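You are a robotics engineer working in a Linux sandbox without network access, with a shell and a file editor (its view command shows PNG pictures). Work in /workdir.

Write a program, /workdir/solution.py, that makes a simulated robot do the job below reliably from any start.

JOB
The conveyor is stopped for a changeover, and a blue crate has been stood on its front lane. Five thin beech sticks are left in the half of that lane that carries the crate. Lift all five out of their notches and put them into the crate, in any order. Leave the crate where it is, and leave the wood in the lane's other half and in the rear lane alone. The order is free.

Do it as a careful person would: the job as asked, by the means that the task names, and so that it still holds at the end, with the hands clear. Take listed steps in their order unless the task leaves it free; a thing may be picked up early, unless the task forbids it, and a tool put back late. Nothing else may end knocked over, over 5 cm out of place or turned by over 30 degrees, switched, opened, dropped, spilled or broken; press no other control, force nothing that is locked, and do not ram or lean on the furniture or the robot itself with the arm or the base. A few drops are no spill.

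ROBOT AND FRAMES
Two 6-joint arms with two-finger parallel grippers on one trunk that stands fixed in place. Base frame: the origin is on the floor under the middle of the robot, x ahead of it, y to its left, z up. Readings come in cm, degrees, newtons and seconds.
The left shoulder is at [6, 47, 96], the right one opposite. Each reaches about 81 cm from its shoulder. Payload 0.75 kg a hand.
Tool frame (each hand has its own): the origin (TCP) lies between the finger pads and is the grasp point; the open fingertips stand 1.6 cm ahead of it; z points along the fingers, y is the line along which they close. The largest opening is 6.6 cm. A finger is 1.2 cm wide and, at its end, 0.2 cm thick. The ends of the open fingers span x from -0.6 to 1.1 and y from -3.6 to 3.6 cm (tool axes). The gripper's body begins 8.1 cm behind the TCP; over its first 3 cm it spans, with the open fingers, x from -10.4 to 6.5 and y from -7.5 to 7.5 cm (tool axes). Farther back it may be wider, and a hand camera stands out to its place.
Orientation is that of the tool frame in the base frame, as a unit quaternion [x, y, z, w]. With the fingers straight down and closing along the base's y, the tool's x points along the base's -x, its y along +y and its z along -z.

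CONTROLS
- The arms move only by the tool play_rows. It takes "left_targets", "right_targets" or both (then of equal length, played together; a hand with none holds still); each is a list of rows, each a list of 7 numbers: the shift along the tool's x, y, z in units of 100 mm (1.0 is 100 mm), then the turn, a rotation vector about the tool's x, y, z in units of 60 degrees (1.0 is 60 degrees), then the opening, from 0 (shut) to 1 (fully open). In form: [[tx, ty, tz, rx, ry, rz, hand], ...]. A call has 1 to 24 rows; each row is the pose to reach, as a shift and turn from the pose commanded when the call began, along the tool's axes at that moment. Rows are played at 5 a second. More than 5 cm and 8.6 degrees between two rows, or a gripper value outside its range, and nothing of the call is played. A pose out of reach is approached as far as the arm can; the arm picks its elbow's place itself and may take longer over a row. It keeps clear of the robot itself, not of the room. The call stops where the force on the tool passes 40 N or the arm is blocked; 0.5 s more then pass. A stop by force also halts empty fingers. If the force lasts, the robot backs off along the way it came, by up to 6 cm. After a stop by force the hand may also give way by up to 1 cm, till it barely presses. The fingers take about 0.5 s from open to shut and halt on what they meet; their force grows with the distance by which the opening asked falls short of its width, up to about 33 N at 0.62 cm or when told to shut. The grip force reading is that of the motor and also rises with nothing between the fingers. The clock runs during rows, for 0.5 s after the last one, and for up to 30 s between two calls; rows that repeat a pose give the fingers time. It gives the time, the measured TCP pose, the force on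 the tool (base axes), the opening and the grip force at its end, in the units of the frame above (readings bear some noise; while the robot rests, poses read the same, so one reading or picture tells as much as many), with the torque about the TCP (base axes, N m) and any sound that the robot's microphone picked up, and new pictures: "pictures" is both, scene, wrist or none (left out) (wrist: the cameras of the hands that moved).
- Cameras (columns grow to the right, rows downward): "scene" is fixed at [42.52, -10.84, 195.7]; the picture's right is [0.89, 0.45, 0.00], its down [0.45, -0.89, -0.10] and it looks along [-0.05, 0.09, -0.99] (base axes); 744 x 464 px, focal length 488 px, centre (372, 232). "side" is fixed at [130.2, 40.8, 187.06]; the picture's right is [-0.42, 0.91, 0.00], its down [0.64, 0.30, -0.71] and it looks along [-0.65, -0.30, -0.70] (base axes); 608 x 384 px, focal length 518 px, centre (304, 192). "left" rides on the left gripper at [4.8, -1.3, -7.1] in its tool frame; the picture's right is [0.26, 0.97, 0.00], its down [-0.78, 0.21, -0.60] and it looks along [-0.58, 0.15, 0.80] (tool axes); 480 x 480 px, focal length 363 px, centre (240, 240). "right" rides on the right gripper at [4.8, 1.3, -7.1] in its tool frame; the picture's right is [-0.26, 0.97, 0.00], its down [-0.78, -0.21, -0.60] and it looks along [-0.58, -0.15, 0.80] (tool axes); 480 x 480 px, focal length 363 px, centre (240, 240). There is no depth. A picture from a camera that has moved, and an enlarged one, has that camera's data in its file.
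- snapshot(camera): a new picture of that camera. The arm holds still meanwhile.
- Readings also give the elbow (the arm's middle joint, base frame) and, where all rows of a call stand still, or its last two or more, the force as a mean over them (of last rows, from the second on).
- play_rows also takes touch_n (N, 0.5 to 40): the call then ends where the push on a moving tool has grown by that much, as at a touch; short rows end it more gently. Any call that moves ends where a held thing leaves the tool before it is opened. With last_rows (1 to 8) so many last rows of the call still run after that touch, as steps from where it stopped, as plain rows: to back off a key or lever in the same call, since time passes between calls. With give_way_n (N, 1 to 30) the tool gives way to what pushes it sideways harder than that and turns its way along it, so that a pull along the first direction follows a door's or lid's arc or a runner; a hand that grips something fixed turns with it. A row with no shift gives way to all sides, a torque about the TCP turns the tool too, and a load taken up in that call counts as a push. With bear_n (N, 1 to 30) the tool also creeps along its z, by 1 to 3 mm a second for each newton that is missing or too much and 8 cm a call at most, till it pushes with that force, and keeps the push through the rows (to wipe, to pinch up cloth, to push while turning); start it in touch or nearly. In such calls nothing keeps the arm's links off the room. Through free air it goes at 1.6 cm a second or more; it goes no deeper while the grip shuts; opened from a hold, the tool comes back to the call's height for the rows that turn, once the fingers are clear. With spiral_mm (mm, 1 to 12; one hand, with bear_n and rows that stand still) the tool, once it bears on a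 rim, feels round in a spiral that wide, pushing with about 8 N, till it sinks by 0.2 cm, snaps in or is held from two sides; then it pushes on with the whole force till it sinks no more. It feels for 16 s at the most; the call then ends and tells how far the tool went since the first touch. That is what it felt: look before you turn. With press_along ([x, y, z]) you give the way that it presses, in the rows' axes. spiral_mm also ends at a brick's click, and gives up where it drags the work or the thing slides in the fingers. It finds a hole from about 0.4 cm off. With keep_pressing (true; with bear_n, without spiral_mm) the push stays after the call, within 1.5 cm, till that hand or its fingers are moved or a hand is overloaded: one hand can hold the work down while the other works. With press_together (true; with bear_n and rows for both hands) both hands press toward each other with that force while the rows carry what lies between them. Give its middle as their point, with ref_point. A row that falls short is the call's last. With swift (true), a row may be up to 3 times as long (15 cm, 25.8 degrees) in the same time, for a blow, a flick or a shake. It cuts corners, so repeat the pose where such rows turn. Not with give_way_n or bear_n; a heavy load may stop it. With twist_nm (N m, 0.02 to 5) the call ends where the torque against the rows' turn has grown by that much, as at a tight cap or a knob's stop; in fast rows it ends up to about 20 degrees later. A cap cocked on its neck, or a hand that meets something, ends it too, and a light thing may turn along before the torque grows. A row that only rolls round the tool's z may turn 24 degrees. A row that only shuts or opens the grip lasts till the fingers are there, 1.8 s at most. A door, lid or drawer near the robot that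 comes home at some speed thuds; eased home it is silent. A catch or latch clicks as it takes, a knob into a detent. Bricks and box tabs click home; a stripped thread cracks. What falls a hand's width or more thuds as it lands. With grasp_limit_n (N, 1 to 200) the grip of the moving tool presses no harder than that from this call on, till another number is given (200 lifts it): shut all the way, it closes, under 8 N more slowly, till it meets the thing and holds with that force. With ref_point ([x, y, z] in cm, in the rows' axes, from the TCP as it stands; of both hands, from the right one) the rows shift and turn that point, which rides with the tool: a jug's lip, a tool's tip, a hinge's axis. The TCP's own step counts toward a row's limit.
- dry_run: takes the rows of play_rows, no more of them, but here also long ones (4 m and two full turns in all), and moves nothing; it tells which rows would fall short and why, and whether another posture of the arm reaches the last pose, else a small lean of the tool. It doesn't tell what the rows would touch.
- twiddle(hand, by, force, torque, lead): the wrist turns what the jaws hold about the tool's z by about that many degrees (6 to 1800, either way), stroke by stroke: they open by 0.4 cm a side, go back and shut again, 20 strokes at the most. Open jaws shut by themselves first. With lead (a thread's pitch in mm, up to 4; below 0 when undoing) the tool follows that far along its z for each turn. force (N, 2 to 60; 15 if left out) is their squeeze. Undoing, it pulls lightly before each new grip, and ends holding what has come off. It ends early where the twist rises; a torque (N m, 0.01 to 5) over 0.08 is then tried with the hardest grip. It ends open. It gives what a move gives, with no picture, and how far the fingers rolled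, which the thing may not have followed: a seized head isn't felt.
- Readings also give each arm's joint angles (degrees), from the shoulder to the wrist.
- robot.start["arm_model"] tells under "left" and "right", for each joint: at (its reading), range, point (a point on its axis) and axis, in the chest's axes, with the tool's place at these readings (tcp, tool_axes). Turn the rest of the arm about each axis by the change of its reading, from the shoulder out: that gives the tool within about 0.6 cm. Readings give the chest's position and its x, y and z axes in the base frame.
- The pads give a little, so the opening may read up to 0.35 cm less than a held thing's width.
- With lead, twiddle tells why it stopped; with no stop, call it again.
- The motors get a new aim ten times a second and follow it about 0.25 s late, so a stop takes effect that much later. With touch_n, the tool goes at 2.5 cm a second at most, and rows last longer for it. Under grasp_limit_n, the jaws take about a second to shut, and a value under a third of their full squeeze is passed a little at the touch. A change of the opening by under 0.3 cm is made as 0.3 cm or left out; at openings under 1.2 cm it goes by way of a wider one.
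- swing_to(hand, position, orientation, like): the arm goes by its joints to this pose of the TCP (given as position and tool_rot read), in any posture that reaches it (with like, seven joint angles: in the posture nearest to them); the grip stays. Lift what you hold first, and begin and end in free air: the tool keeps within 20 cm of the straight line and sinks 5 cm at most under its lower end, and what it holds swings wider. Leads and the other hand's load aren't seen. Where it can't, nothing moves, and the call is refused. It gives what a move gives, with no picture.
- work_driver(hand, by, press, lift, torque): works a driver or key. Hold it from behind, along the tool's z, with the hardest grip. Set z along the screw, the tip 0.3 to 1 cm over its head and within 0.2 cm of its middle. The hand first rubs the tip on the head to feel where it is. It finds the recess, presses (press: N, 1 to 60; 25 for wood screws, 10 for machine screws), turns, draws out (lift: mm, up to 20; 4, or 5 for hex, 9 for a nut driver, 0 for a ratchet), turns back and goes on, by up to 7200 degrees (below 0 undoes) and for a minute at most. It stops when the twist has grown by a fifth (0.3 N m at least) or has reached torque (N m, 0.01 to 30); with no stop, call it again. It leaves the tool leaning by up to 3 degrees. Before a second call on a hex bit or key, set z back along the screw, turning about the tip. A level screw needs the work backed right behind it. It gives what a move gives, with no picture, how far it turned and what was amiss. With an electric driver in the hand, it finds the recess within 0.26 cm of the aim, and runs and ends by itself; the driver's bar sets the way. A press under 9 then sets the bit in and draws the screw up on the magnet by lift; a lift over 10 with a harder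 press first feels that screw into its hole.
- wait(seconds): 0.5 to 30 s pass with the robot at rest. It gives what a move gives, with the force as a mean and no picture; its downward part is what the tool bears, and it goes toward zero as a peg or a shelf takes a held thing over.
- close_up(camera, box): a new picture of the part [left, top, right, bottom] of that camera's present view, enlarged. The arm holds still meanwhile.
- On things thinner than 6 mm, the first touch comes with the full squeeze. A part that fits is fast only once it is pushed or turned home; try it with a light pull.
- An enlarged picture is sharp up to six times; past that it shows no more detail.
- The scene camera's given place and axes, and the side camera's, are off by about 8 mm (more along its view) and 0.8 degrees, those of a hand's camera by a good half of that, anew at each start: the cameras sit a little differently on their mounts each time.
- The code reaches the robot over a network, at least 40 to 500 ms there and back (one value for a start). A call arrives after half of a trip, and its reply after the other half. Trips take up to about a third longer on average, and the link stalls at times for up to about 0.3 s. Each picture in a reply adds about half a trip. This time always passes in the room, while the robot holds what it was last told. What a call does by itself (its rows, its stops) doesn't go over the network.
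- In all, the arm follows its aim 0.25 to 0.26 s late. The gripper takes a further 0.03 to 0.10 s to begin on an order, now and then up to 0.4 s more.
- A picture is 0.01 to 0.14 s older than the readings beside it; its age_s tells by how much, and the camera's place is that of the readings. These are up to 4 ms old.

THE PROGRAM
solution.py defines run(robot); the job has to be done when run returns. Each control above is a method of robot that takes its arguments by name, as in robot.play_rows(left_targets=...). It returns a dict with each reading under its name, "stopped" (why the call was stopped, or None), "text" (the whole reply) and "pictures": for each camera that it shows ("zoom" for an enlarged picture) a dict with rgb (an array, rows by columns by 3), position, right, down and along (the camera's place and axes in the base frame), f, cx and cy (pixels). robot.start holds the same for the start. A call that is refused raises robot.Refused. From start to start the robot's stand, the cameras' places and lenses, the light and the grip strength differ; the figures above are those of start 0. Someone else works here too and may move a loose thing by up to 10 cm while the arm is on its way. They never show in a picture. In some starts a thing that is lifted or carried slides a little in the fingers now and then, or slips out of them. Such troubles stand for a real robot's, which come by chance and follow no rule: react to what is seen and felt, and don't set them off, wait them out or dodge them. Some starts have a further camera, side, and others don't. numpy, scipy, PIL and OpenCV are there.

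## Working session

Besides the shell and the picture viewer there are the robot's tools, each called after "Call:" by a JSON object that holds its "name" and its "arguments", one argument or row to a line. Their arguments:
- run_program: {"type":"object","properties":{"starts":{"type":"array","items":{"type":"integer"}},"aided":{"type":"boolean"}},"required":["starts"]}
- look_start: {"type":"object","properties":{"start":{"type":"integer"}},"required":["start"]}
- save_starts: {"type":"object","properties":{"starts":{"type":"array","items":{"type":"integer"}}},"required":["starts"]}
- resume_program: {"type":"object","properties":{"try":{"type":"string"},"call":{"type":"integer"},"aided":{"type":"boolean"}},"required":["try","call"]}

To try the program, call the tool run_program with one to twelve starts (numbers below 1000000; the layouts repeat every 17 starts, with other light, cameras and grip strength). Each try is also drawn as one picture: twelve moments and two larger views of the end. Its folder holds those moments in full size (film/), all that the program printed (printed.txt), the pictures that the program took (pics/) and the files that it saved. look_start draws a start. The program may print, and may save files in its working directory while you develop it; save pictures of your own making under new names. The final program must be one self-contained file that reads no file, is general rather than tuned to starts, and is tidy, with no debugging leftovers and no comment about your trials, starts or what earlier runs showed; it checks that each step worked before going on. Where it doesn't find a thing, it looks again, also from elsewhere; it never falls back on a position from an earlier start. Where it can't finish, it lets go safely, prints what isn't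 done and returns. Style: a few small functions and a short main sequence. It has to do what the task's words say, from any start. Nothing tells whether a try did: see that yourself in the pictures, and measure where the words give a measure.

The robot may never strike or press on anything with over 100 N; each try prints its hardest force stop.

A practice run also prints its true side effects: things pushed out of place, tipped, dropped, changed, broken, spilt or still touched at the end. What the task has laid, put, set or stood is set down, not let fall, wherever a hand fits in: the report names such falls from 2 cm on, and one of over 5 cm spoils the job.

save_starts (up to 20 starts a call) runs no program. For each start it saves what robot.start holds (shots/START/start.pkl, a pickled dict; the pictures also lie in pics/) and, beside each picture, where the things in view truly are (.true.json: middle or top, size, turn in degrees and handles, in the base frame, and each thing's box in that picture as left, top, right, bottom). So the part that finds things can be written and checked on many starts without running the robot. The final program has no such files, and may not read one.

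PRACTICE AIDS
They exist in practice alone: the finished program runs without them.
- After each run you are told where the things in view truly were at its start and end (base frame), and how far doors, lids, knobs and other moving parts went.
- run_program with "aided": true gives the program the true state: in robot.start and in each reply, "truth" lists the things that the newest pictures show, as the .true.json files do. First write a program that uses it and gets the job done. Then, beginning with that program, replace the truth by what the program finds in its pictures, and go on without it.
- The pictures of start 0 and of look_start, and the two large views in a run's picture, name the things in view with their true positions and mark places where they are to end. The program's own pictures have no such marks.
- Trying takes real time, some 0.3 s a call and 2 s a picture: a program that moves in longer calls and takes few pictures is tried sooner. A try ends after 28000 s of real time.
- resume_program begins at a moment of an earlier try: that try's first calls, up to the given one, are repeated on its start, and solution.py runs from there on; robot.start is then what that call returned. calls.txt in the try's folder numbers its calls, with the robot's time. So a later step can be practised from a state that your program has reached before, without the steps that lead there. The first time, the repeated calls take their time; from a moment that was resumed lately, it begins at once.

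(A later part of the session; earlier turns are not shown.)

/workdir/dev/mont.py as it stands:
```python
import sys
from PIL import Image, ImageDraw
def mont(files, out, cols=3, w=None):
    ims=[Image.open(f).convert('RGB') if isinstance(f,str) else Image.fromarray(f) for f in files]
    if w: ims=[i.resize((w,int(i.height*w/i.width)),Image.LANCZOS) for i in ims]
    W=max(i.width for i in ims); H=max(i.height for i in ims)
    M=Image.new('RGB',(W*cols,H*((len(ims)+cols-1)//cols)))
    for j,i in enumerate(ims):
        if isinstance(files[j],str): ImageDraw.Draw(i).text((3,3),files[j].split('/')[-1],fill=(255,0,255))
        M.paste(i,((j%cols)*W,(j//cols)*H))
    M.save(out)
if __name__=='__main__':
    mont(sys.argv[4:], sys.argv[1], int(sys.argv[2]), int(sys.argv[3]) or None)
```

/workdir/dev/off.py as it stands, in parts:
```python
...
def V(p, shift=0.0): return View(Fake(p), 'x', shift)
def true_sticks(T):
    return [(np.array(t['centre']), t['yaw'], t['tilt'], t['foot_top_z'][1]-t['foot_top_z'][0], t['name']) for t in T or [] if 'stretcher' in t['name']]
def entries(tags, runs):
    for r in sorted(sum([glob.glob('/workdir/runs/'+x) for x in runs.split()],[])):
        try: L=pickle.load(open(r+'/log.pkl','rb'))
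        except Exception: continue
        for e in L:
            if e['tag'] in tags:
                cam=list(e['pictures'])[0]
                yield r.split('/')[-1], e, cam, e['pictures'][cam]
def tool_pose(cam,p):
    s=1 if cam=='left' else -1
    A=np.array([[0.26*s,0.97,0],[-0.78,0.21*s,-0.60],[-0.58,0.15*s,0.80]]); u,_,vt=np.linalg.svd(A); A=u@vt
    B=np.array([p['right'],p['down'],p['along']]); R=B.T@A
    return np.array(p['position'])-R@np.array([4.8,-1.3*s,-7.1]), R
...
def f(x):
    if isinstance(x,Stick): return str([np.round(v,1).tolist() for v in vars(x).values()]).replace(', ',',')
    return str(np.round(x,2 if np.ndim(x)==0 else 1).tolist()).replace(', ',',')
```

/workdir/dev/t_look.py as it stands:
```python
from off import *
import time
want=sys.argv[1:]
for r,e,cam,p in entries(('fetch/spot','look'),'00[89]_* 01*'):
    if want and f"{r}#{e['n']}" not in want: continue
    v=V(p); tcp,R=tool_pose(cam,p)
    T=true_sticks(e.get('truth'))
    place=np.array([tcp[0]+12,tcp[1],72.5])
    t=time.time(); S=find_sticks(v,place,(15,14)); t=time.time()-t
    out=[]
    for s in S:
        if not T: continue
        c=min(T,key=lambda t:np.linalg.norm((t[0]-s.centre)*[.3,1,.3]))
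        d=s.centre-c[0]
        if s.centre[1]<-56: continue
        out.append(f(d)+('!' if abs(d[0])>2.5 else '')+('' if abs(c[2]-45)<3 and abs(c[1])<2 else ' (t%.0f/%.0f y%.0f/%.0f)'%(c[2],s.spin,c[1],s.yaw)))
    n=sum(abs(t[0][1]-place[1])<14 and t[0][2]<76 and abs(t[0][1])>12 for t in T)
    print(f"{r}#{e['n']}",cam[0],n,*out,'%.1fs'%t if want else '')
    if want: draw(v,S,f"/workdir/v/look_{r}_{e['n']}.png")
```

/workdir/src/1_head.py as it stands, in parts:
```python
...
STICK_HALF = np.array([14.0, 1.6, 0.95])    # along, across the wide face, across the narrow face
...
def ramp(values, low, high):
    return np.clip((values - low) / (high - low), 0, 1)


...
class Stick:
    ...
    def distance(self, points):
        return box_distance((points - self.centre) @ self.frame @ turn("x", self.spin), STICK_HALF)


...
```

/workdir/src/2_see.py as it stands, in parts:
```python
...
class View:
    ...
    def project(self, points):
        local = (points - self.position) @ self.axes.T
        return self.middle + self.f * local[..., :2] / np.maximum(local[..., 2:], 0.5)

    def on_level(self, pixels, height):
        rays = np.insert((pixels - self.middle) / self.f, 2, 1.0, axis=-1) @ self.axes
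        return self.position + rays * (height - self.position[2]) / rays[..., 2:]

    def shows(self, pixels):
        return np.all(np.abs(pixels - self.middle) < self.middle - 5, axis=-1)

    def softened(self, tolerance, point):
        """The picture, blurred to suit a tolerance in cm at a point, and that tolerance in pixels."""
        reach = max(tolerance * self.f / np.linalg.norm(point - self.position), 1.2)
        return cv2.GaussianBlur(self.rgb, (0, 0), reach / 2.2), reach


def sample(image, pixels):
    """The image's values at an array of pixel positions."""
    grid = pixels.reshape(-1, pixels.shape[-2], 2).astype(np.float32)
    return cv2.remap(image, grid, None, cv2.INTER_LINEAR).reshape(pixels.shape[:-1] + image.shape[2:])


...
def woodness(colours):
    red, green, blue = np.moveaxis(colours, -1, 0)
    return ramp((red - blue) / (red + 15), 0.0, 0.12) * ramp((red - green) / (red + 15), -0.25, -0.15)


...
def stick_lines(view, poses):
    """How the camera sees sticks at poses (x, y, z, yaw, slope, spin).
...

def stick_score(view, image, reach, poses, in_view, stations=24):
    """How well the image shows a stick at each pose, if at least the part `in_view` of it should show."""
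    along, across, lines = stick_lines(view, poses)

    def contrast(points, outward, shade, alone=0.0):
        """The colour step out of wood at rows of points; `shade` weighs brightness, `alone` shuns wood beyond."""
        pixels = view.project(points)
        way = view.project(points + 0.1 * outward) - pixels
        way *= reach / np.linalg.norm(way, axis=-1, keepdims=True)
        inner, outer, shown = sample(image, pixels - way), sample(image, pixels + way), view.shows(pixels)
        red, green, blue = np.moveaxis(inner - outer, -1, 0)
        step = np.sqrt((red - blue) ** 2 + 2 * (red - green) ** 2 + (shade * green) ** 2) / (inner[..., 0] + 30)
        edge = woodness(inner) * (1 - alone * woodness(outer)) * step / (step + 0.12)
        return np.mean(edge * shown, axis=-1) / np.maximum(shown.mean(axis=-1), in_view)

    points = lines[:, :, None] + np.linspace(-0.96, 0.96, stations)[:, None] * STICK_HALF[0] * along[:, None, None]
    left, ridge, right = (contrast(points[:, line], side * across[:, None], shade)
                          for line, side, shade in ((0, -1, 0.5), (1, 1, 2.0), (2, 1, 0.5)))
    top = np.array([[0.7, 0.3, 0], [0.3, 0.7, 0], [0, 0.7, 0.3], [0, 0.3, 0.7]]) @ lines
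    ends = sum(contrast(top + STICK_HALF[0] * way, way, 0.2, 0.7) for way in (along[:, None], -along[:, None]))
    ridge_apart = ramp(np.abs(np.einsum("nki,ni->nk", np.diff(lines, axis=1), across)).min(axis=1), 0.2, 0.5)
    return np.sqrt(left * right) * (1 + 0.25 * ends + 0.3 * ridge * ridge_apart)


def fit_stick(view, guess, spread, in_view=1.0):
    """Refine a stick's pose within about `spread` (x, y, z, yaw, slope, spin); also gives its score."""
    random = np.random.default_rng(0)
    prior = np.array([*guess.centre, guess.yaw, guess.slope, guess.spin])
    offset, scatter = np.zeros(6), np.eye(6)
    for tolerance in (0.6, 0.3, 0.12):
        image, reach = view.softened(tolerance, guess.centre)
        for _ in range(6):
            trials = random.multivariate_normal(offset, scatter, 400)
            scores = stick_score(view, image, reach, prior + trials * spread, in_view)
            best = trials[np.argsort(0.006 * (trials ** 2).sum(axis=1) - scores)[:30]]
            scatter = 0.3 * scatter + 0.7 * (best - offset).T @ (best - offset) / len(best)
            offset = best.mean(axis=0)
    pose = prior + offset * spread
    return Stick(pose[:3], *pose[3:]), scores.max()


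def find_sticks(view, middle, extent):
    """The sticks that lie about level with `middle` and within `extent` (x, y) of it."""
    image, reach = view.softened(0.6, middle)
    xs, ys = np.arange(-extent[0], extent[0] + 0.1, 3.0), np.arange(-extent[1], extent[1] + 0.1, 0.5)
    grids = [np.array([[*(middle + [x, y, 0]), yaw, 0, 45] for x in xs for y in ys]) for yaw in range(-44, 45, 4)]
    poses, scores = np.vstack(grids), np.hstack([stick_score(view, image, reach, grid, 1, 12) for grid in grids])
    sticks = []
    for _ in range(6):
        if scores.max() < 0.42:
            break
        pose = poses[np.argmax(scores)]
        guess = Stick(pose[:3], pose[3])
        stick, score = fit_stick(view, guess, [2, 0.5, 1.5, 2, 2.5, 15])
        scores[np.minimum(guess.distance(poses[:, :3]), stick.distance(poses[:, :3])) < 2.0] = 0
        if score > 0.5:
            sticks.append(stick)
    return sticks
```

```bash
cd /workdir/dev && sed -i 's/place=np.array(\[tcp\[0\]+12,tcp\[1\],72.5\])/place=np.array([tcp[0]+12,tcp[1],float(__import__("os").environ.get("Z",72.5))])/' t_look.py && Z=70.7 python3 t_look.py 011_start3#7 008_start3#41 011_start3#308 && Z=73.1 python3 t_look.py 011_start3#163 011_start3#180 && python3 t_look.py 008_start3#41 008_start3#172 && cd .. && python3 dev/mont.py v/m.png 3 600 v/look_011_start3_7.png v/look_008_start3_41.png v/look_011_start3_163.png v/look_011_start3_180.png v/look_008_start3_172.png v/look_011_start3_308.png
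```

```text
008_start3#41 l 2 [5.1,-1.1,-0.0]! [3.2,-0.7,0.9]! 0.8s
011_start3#7 l 3 [1.4,-0.3,1.6] [1.8,-0.7,-0.5] [1.9,-0.3,1.8] 1.4s
011_start3#308 r 1 [10.1,-0.4,-4.6]! (t70/59 y8/3) [-0.2,-0.9,-5.2] (t70/62 y8/3) 0.7s
011_start3#163 r 2 [-1.3,0.5,0.5] [-1.2,0.5,0.3] [1.1,0.5,-0.8] 1.0s
011_start3#180 r 2 [-1.3,0.5,0.4] [-1.1,0.5,-0.1] (t157/28 y3/2) 0.8s
008_start3#41 l 2 [4.7,-0.9,0.6]! [1.4,-0.7,1.9] 1.0s
008_start3#172 r 1 [-1.0,0.7,0.3] (t135/28 y15/14) 0.5s
```

View /workdir/v/m.png

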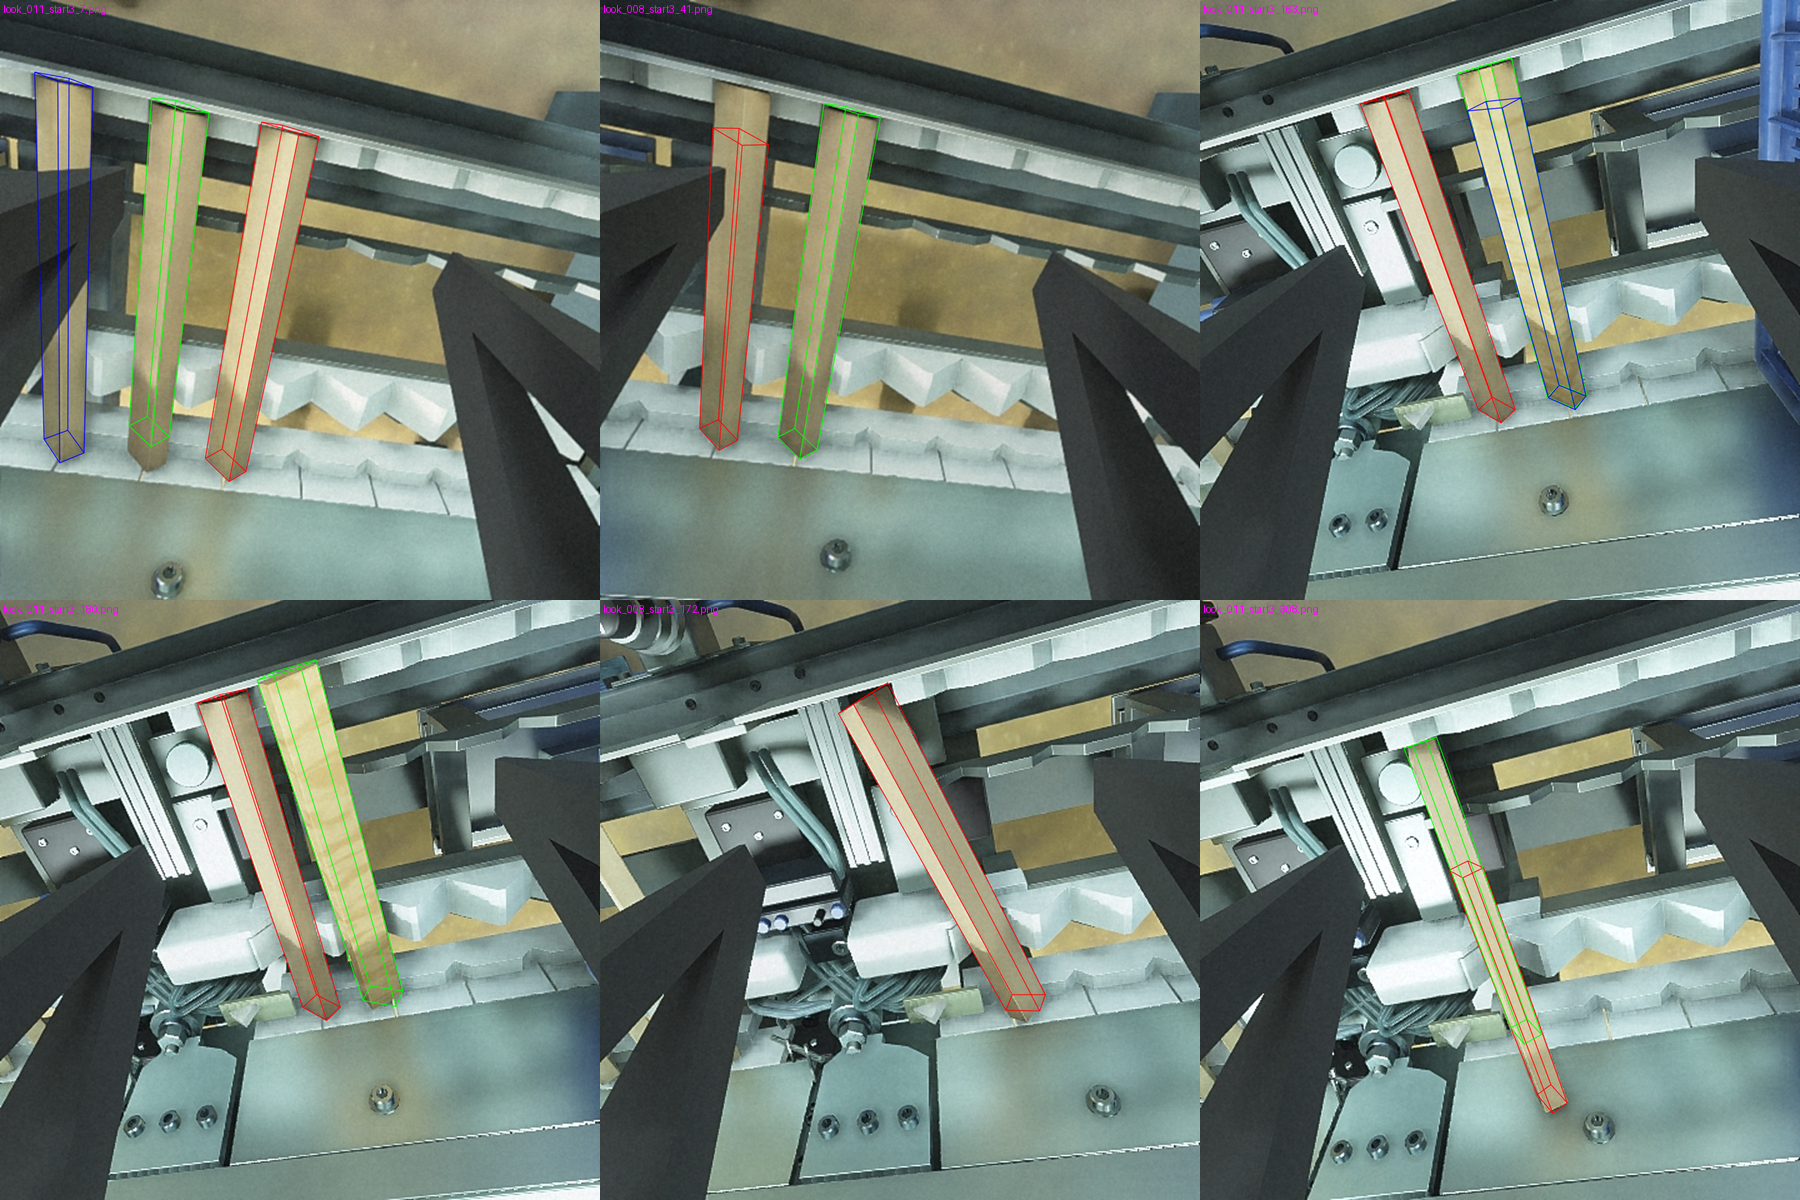

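```bash
cd /workdir && python3 - <<'EOF'
import re
s=open('src/2_see.py').read()
a=s.index('def stick_score'); b=s.index('def fit_stick')
new='''def stick_score(view, image, reach, poses, in_view, stations=24):
    """How well the image shows a stick at each pose, if at least the part `in_view` of it should show."""
    along, across, lines = stick_lines(view, poses)

    def contrast(points, outward, shade, least=in_view, alone=0.0):
        """The colour step out of wood at rows of points; `shade` weighs brightness, `alone` shuns wood beyond."""
        pixels = view.project(points)
        way = view.project(points + 0.1 * outward) - pixels
        way *= reach / np.linalg.norm(way, axis=-1, keepdims=True)
        inner, outer, shown = sample(image, pixels - way), sample(image, pixels + way), view.shows(pixels)
        red, green, blue = np.moveaxis(inner - outer, -1, 0)
        step = np.sqrt((red - blue) ** 2 + 2 * (red - green) ** 2 + (shade * green) ** 2) / (inner[..., 0] + 30)
        edge = woodness(inner) * (1 - alone * woodness(outer)) * step / (step + 0.12)
        return np.mean(edge * shown, axis=-1) / np.maximum(shown.mean(axis=-1), least)

    def long_edge(line, parts, shade=0.5, least=in_view):
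        points = lines[:, line, None] + parts[:, None] * STICK_HALF[0] * along[:, None]
        return contrast(points, across[:, None] * (1 if line else -1), shade, least)

    def outline(parts, least):
        return np.sqrt(long_edge(0, parts, least=least) * long_edge(2, parts, least=least))

    length, beyond = np.linspace(-0.96, 0.96, stations), np.linspace(1.05, 1.45, stations // 4)
    top = np.array([[0.7, 0.3, 0], [0.3, 0.7, 0], [0, 0.7, 0.3], [0, 0.3, 0.7]]) @ lines
    ends = sum(contrast(top + STICK_HALF[0] * way, way, 0.2, alone=0.7) for way in (along[:, None], -along[:, None]))
    overrun = outline(beyond, 1) + outline(-beyond, 1)
    ridge_apart = ramp(np.abs(np.einsum("nki,ni->nk", np.diff(lines, axis=1), across)).min(axis=1), 0.2, 0.5)
    return outline(length, in_view) * (1 + 0.25 * ends - OV * overrun + 0.3 * ridge_apart * long_edge(1, length, 2.0))


'''
s=s[:a]+new+s[b:]
open('src/2_see.py','w').write(s)
EOF
echo 'OV=float(__import__("os").environ.get("OV",0.3))' >> dev/off.py
cat > dev/t_look2.py <<'EOF'
from off import *
import time
E=list(entries(('fetch/spot','look'),'008_start3 009_start13 009_start6 011*'))
bad=0;tot=0;miss=0;dup=0;t0=time.time();SC=[]
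for r,e,cam,p in E:
    v=V(p); tcp,R=tool_pose(cam,p)
    T=[t for t in true_sticks(e.get('truth')) if t[0][2]<76 and abs(t[0][1])>12]
    T=[t for t in T if abs(t[0][1]-tcp[1])<9 and abs(t[2]-45)<3]
    if not T: continue
    for Z in (69.5,75.5):
        S=find_sticks(v,np.array([tcp[0]+12,tcp[1],Z]),(15,14))
        for t in T:
            m=[s for s in S if abs(s.centre[1]-t[0][1])<3]
            tot+=1
            if not m: miss+=1; print(r,e['n'],Z,'miss'); continue
            dup+=len(m)>1
            d=m[0].centre-t[0]
            if abs(d[0])>2.3 or abs(d[2])>2.4: bad+=1; print(r,e['n'],Z,f(d))
print('OV',OV,'tot',tot,'bad',bad,'miss',miss,'dup',dup,time.time()-t0)
EOF
cd dev; (OV=0 python3 t_look2.py > /tmp/a.txt &  OV=0.3 python3 t_look2.py > /tmp/b.txt; wait); cat /tmp/a.txt /tmp/b.txt
```

```text
008_start3 6 69.5 [8.0,-0.8,-2.0]
008_start3 6 69.5 [7.0,-0.0,-0.5]
008_start3 41 69.5 [5.6,-1.1,-0.4]
008_start3 41 69.5 [6.9,-0.6,-0.7]
008_start3 41 75.5 [1.5,-0.5,2.6]
008_start3 76 69.5 [4.4,-1.1,0.1]
009_start13 6 69.5 [3.4,-0.8,-0.9]
009_start13 51 69.5 [4.0,-1.3,-1.4]
009_start13 95 69.5 [3.5,-1.2,-0.9]
011_start20 7 69.5 [5.0,-0.4,-0.8]
011_start20 7 69.5 [4.5,0.0,-0.6]
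011_start20 54 69.5 [5.3,-0.9,-1.1]
011_start20 54 69.5 [4.8,-0.4,-1.0]
011_start20 102 69.5 [3.5,-0.9,-0.5]
011_start3 7 69.5 [7.6,-0.7,-1.6]
011_start3 7 69.5 [6.6,0.0,-0.3]
011_start3 54 69.5 [4.2,-1.0,0.2]
011_start3 54 69.5 [4.8,-0.6,-0.1]
011_start3 54 75.5 [1.7,-0.5,2.5]
011_start3 103 69.5 [3.7,-1.1,0.6]
OV 0.0 tot 98 bad 20 miss 0 dup 1 63.410152435302734
008_start3 6 69.5 [6.0,-0.8,-0.5]
008_start3 41 69.5 miss
008_start3 41 75.5 [1.5,-0.5,2.6]
008_start3 76 75.5 [1.1,-1.1,2.5]
011_start20 54 69.5 [3.8,-0.7,-0.3]
011_start3 7 69.5 [6.8,-0.9,-1.9]
011_start3 54 69.5 [5.4,-1.1,-0.3]
011_start3 54 69.5 miss
OV 0.3 tot 98 bad 6 miss 2 dup 0 60.533517599105835
```

```bash
cd /workdir && python3 - <<'EOF'
s=open('src/2_see.py').read()
a=s.index('def find_sticks')
new='''def find_sticks(view, middle, extent):
    """The sticks whose middles lie within `extent` (x, y, z) of `middle`."""
    image, reach = view.softened(0.6, middle)
    steps = [np.arange(-half, half + 0.1, step) for half, step in zip(extent, (3.0, 0.5, 2.5))]
    centres = middle + np.stack(np.meshgrid(*steps), axis=-1).reshape(-1, 3)
    grids = [np.hstack([centres, np.tile([yaw, 0, 45], (len(centres), 1))]) for yaw in range(-44, 45, 4)]
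    poses, scores = np.vstack(grids), np.hstack([stick_score(view, image, reach, grid, 1, 12) for grid in grids])
    pixels = view.project(poses[:, :3])
    sticks = []
    for _ in range(6):
        if scores.max() < 0.4:
            break
        pose = poses[np.argmax(scores)]
        guess = Stick(pose[:3], pose[3])
        stick, score = fit_stick(view, guess, [2, 0.5, 1.5, 2, 2.5, 15])
        for taken in (guess, stick):
            scores[taken.distance(view.on_level(pixels, taken.centre[2])) < 2.0] = 0
        if score > 0.5:
            sticks.append(stick)
    return sticks


def settle_spin(view, stick):
    """A stick that has left its notch may lie on any face or edge: fit it for each and keep the best."""
    fits = [fit_stick(view, Stick(stick.centre, stick.yaw, 0, spin), [1.5, 0.5, 1.5, 1.5, 3, 12])
            for spin in (0, 45, 90, 135)]
    return fits
'''
s=s[:a]+new
open('src/2_see.py','w').write(s)
EOF
cd dev; sed -i 's/(15,14))/(15,14,2.5))/' t_look2.py t_look.py
cat > t_spin.py <<'EOF'
from off import *
E=list(entries(('fetch/spot','look'),'008_start3 008_start7 009_start13 009_start6 009_start28 011*'))
for r,e,cam,p in E:
    v=V(p); tcp,R=tool_pose(cam,p)
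    T=[t for t in true_sticks(e.get('truth')) if t[0][2]<76 and abs(t[0][1])>12 and abs(t[0][1]-tcp[1])<4]
    if not T: continue
    t=T[0]
    S=find_sticks(v,np.array([tcp[0]+12,tcp[1],72.5]),(15,14,2.5))
    if not S: print(r,e['n'],'none'); continue
    s=min(S,key=lambda s:abs(s.centre[1]-t[0][1]))
    print(r[4:],e['n'],'t%.0f'%t[2],*['%4.0f:%.2f z%4.1f'%(a.spin,sc,(a.centre-t[0])[2]) for a,sc in settle_spin(v,s)],sep=' | ')
EOF
(python3 t_look2.py > /tmp/a.txt &  python3 t_spin.py > /tmp/b.txt; wait); cat /tmp/a.txt /tmp/b.txt
```

```text
008_start3 41 69.5 miss
OV 0.3 tot 98 bad 0 miss 1 dup 1 81.79620456695557
start3 | 6 | t45 |   42:0.88 z 1.4 |   45:0.88 z 1.9 |   46:0.88 z 1.9 |  138:0.74 z 1.2
start3 | 41 | t45 |   12:0.70 z 1.9 |   45:0.86 z 1.9 |   45:0.86 z 2.0 |  138:0.77 z 1.0
start3 | 76 | t45 |   12:0.83 z 1.8 |   43:0.94 z 1.6 |   46:0.93 z 2.0 |  160:0.83 z 1.0
start3 | 91 | t4 |   -9:0.84 z 0.7 |   12:0.80 z 0.6 |   56:0.81 z 1.4 |  172:0.85 z 0.8
start3 | 126 | t45 |   12:0.87 z 0.7 |   43:1.03 z 0.3 |   44:1.03 z 0.3 |  160:0.86 z 0.2
start3 | 157 | t45 |   42:0.99 z 0.0 |   43:0.99 z 0.2 |   45:1.00 z 0.7 |  142:0.88 z-0.3
start3 | 172 | t135 |    7:0.85 z 1.1 |   29:0.85 z 0.4 |  131:0.99 z 0.9 |  135:1.02 z 0.9
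start7 | 6 | t45 |   37:0.93 z-1.2 |   38:0.92 z-1.2 |   40:0.93 z-0.8 |  160:0.78 z-1.0
start7 | 41 | t45 |   37:0.87 z-1.5 |   43:0.90 z-0.7 |   42:0.91 z-0.7 |  139:0.79 z-1.4
start7 | 76 | t45 |   40:0.98 z-1.0 |   41:0.99 z-0.9 |   43:0.99 z-0.7 |  141:0.86 z-1.3
start7 | 112 | t45 |   43:1.05 z 0.0 |   44:1.05 z 0.1 |   45:1.05 z 0.1 |  144:0.91 z-0.4
start7 | 147 | t45 |   45:0.98 z 0.3 |   46:0.98 z 0.4 |   49:0.97 z 0.8 |  142:0.84 z-0.1
start13 | 6 | t45 |   43:0.91 z 0.3 |   44:0.91 z 0.3 |   46:0.90 z 0.7 |  161:0.77 z 0.1
start13 | 51 | t45 |   13:0.72 z 0.8 |   44:0.87 z 0.2 |   46:0.86 z 1.0 |  138:0.78 z-0.2
start13 | 95 | t45 |   12:0.83 z 0.7 |   45:0.99 z 0.8 |   46:0.98 z 1.1 |  162:0.86 z 0.2
start13 | 140 | t45 |   42:0.95 z-1.4 |   43:0.94 z-1.1 |   45:0.94 z-1.1 |  165:0.79 z-1.1
start13 | 185 | t45 |   13:0.79 z-0.8 |   46:0.94 z-0.5 |   47:0.94 z-0.5 |  141:0.82 z-1.7
start28 | 6 | t45 |   43:0.91 z-1.1 |   44:0.91 z-1.1 |   45:0.91 z-1.0 |  142:0.81 z-1.4
start28 | 44 | t45 |   44:0.80 z-1.1 |   46:0.81 z-1.0 |   49:0.81 z-0.7 |  138:0.78 z-1.0
start28 | 89 | t45 |   16:0.81 z-0.7 |   47:0.93 z-0.9 |   48:0.93 z-0.8 |  138:0.85 z-1.0
start28 | 135 | t45 |   12:0.91 z-0.3 |   44:1.07 z-0.2 |   45:1.07 z-0.1 |  140:0.94 z-0.9
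start28 | 173 | t45 |   45:1.05 z 0.0 |   45:1.05 z 0.1 |   46:1.05 z 0.2 |  138:0.91 z-0.7
start6 | 6 | t45 |   41:0.94 z-0.8 |   42:0.95 z-0.8 |   42:0.95 z-0.8 |  144:0.80 z-1.1
start6 | 51 | t45 |   43:0.88 z-0.4 |   45:0.87 z-0.5 |   45:0.88 z-0.3 |  140:0.80 z-0.9
start6 | 96 | t45 |   14:0.85 z-0.4 |   44:0.96 z-0.8 |   46:0.97 z 0.0 |  146:0.88 z-1.2
start6 | 142 | t45 |   45:1.00 z-0.8 |   48:1.00 z-0.5 |   49:1.00 z-0.3 |  144:0.89 z-1.2
start6 | 187 | t45 |   15:0.79 z-0.5 |   50:0.95 z-0.4 |   51:0.97 z 0.0 |  142:0.85 z-1.1
start20 | 7 | t45 |   41:0.95 z 0.4 |   43:0.95 z 0.8 |   47:0.92 z 1.4 |  147:0.80 z 0.4
start20 | 54 | t45 |    8:0.72 z 0.9 |   45:0.88 z 0.6 |   45:0.87 z 0.8 |  134:0.79 z 0.1
start20 | 102 | t45 |   11:0.84 z 0.8 |   46:1.00 z 0.8 |   46:0.99 z 1.2 |  136:0.89 z 0.1
start20 | 161 | t45 |   12:0.91 z 0.3 |   41:1.09 z 0.3 |  131:0.92 z-0.1 |  161:0.90 z 0.3
start20 | 211 | t45 |   11:0.85 z 0.1 |   47:1.03 z 0.8 |   47:1.04 z 0.8 |  136:0.90 z-0.4
start3 | 7 | t45 |   43:0.88 z 1.4 |   45:0.88 z 1.8 |   46:0.88 z 1.8 |  144:0.74 z 0.7
start3 | 54 | t45 |   11:0.70 z 1.9 |   44:0.85 z 1.7 |   45:0.85 z 1.7 |  135:0.77 z 1.2
start3 | 103 | t45 |   10:0.81 z 1.7 |   45:0.98 z 1.8 |   46:0.98 z 1.8 |  161:0.83 z 1.2
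start3 | 163 | t45 |   10:0.85 z 0.4 |   43:1.04 z 0.3 |  129:0.87 z 0.4 |  163:0.87 z 0.4
start3 | 180 | t157 |   14:0.83 z 0.7 |   31:0.86 z 0.2 |  142:0.91 z 0.1 |  144:0.91 z 0.1
start3 | 229 | t45 |   11:0.82 z 0.2 |   44:0.99 z 0.4 |   45:0.99 z 0.6 |  136:0.86 z-0.3
start3 | 310 | t70 |    8:0.67 z-6.1 |    9:0.66 z-5.9 |  130:0.70 z-5.9 |  162:0.69 z-6.4
start7 | 7 | t45 |    6:0.75 z-0.9 |   42:0.92 z-0.9 |  127:0.80 z-1.2 |  131:0.80 z-1.5
start7 | 55 | t45 |   42:0.91 z-0.9 |   43:0.91 z-0.8 |   43:0.91 z-0.8 |  139:0.80 z-1.4
start7 | 103 | t45 |   40:0.96 z-1.0 |   41:0.95 z-1.1 |   43:0.96 z-0.7 |  143:0.86 z-1.7
start7 | 161 | t45 |   12:0.86 z 0.3 |   44:1.05 z 0.3 |   46:1.05 z 0.5 |  144:0.92 z-0.5
start7 | 209 | t45 |   14:0.78 z-0.1 |   47:0.96 z 0.3 |   49:0.97 z 0.8 |  137:0.83 z-0.2
```

```bash
cd /workdir && python3 - <<'EOF'
s=open('src/2_see.py').read()
a=s.index('def settle_spin')
new='''def settle(view, stick):
    """A stick that has left its notch may lie on any face, or with an end up: fit it each way and keep the best."""
    fits = []
    for slope in (0, -16, 16):
        centre = view.on_level(view.project(stick.centre), stick.centre[2] + abs(slope) / 4)
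        fits += [fit_stick(view, Stick(centre, stick.yaw, slope, spin), [2, 0.5, 1.5, 2, 4, 12])
                 for spin in (0, 45, 90, 135)]
    return fits
'''
s=s[:a]+new
open('src/2_see.py','w').write(s)
EOF
cd dev; cat > t_spin.py <<'EOF'
from off import *
E=list(entries(('fetch/spot','look'),sys.argv[1]))
for r,e,cam,p in E:
    v=V(p); tcp,R=tool_pose(cam,p)
    T=[t for t in true_sticks(e.get('truth')) if t[0][2]<76 and abs(t[0][1])>12 and abs(t[0][1]-tcp[1])<4]
    if not T: continue
    t=T[0]
    S=find_sticks(v,np.array([tcp[0]+12,tcp[1],72.5]),(15,14,2.5))
    if not S: print(r,e['n'],'none'); continue
    s=min(S,key=lambda s:abs(s.centre[1]-t[0][1]))
    F=sorted(settle(v,s),key=lambda x:-x[1])
    print(r[4:],e['n'],'t%.0f e%.0f'%t[2:4],*['%4.0f s%3.0f:%.2f %s'%(a.spin,a.slope,sc,f(a.centre-t[0])) for a,sc in F[:1]+[x for x in F if abs(x[0].slope)>9][:1]],sep=' | ')
EOF
(python3 t_spin.py '011_start3 008_start3'> /tmp/a.txt &  python3 t_spin.py '009_start28 011_start7' > /tmp/b.txt; wait); cat /tmp/a.txt /tmp/b.txt
```

```text
start3 | 6 | t45 e4 |   43 s -6:0.91 [1.7,-0.3,1.1] |  145 s-11:0.75 [1.8,-0.2,0.6]
start3 | 41 | t45 e4 |   45 s -4:0.89 [1.4,-0.7,1.6] |  110 s 11:0.68 [-0.1,-0.6,5.9]
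start3 | 76 | t45 e4 |   43 s -4:0.97 [1.3,-1.2,1.3] |  112 s 11:0.74 [0.0,-1.0,5.4]
start3 | 91 | t4 e4 |  171 s -4:0.88 [1.3,-1.0,0.5] |   69 s  9:0.73 [-0.0,-1.1,4.6]
start3 | 126 | t45 e4 |   41 s -2:1.04 [-1.0,0.6,-0.3] |  120 s 11:0.79 [-1.7,0.7,3.0]
start3 | 157 | t45 e4 |   45 s  1:1.02 [-1.2,0.7,0.6] |  122 s 10:0.80 [-1.7,0.8,2.5]
start3 | 172 | t135 e6 |  134 s -4:1.04 [-1.1,0.7,0.5]
start3 | 7 | t45 e4 |   41 s -7:0.90 [1.5,-0.3,0.8] |  112 s 12:0.62 [-0.5,-0.4,6.3]
start3 | 54 | t45 e4 |   43 s -5:0.88 [1.6,-0.7,1.3] |  111 s 10:0.69 [0.3,-0.5,5.3]
start3 | 103 | t45 e4 |   45 s -3:1.00 [1.4,-1.2,1.6]
start3 | 163 | t45 e4 |   41 s -2:1.05 [-1.1,0.5,-0.1] |  118 s 10:0.81 [-1.6,0.7,2.6]
start3 | 180 | t157 e5 |  158 s  8:0.97 [-1.4,0.6,1.4] |  120 s 11:0.82 [-1.7,0.7,2.7]
start3 | 229 | t45 e4 |   43 s -1:1.01 [-1.2,0.6,0.1] |  112 s 13:0.78 [-2.1,0.9,3.7]
start3 | 310 | t70 e14 |   67 s-16:0.85 [0.1,0.8,0.3] |   67 s-16:0.85 [0.1,0.8,0.3]
start28 | 6 | t45 e4 |   43 s -1:0.95 [-0.2,0.5,-1.2]
start28 | 44 | t45 e4 |   46 s -1:0.85 [-0.3,0.7,-1.1]
start28 | 89 | t45 e4 |   47 s -0:0.97 [-0.3,0.8,-0.9] |  126 s  9:0.83 [-0.9,0.7,1.2]
start28 | 135 | t45 e4 |   45 s -2:1.09 [-0.4,0.7,-0.4] |  112 s 14:0.84 [-1.7,0.9,4.2]
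start28 | 173 | t45 e4 |   48 s  3:1.07 [-0.7,0.9,1.0] |  112 s 14:0.80 [-1.7,1.0,3.9]
start7 | 7 | t45 e4 |   39 s  0:0.94 [-0.8,-1.6,-1.1] |  107 s 14:0.76 [-2.3,-1.0,3.1]
start7 | 55 | t45 e4 |   44 s  5:0.92 [-1.1,-1.4,0.1] |  110 s 16:0.69 [-2.3,-1.2,3.8]
start7 | 103 | t45 e4 |   42 s  1:0.99 [-1.0,-1.3,-1.0] |  112 s 16:0.74 [-2.1,-1.1,3.5]
start7 | 161 | t45 e4 |   43 s -4:1.07 [0.2,1.6,-0.3] |  114 s 12:0.84 [-1.0,1.8,4.0]
start7 | 209 | t45 e4 |   45 s -4:1.00 [0.4,1.6,-0.1] |  114 s 13:0.72 [-1.0,1.7,4.5]
```

```bash
cd /workdir && python3 - <<'EOF'
s=open('src/2_see.py').read()
a=s.index('def settle')
new='''def settle(view, stick):
    """A stick that has left its notch may lie on any face, or with an end up: fit it each way and keep the best."""
    fits = []
    for slope in (0, -16, 16):
        centre = view.on_level(view.project(stick.centre), stick.centre[2] + abs(slope) / 4)
        for spin in (45, 0, 90, 135):
            fitted, score = fit_stick(view, Stick(centre, stick.yaw, slope, spin), [2, 0.5, 1.5, 2, 3, 12])
            fits.append((score - 0.05 * (slope != 0) - 0.02 * (spin != 45), fitted))
    return max(fits, key=lambda fit: fit[0])[1]
'''
s=s[:a]+new
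s=s.replace('- OV * overrun','- 0.3 * overrun')
open('src/2_see.py','w').write(s)
EOF
sed -n 166,180p runs/011_start20/calls.txt | cut -c1-250; ls runs/011_start20/pics | sed -n 1,80p | tr '\n' ' '
```

```text
166 286.6 s snapshot
167 289.3 s play_rows
168 289.8 s snapshot
169 292.3 s play_rows
170 294.3 s play_rows
171 296.3 s play_rows
172 298.9 s play_rows
173 302.7 s play_rows
174 304.4 s play_rows
175 304.9 s snapshot
176 307.3 s play_rows
177 309.1 s play_rows
178 310.8 s play_rows
179 312.4 s play_rows
180 313.9 s play_rows
000_left.json 000_left.png 000_right.json 000_right.png 000_scene.json 000_scene.png 000_side.json 000_side.png 003_scene.json 003_scene.png 004_scene.json 004_scene.png 008_left.json 008_left.png 009_scene.json 009_scene.png 014_left.json 014_left.png 016_left.json 016_left.png 026_scene.json 026_scene.png 064_scene.json 064_scene.png 068_left.json 068_left.png 069_scene.json 069_scene.png 074_left.json 074_left.png 076_left.json 076_left.png 085_scene.json 085_scene.png 122_scene.json 122_scene.png 125_left.json 125_left.png 126_scene.json 126_scene.png 130_left.json 130_left.png 133_left.json 133_left.png 141_scene.json 141_scene.png 177_scene.json 177_scene.png 180_left.json 180_left.png 182_left.json 182_left.png 184_left.json 184_left.png 188_scene.json 188_scene.png 191_right.json 191_right.png 192_scene.json 192_scene.png 196_right.json 196_right.png 198_right.json 198_right.png 206_scene.json 206_scene.png 242_scene.json 242_scene.png 245_right.json 245_right.png 246_scene.json 246_scene.png 250_right.json 250_right.png 252_right.json 252_right.png 260_scene.json 260_scene.png 284_scene.json 284_scene.png 
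```

```bash
cd /workdir/runs/011_start20/pics && python3 /workdir/dev/mont.py /workdir/v/m.png 3 620 191_right.png 196_right.png 198_right.png 206_scene.png 252_right.png 260_scene.png; cd /workdir; python3 - <<'EOF'
import cv2
im=cv2.imread('shots/3/pics/000_side.png') if __import__('os').path.exists('shots/3/pics/000_side.png') else None
import glob; print(glob.glob('shots/*/pics/*side.png'))
EOF
```

```text
['shots/3/pics/000_side.png', 'shots/8/pics/000_side.png', 'shots/5/pics/000_side.png', 'shots/9/pics/000_side.png', 'shots/2/pics/000_side.png', 'shots/11/pics/000_side.png', 'shots/13/pics/000_side.png', 'shots/6/pics/000_side.png', 'shots/14/pics/000_side.png', 'shots/7/pics/000_side.png', 'shots/0/pics/000_side.png', 'shots/10/pics/000_side.png', 'shots/15/pics/000_side.png', 'shots/12/pics/000_side.png', 'shots/16/pics/000_side.png', 'shots/4/pics/000_side.png', 'shots/1/pics/000_side.png']
```

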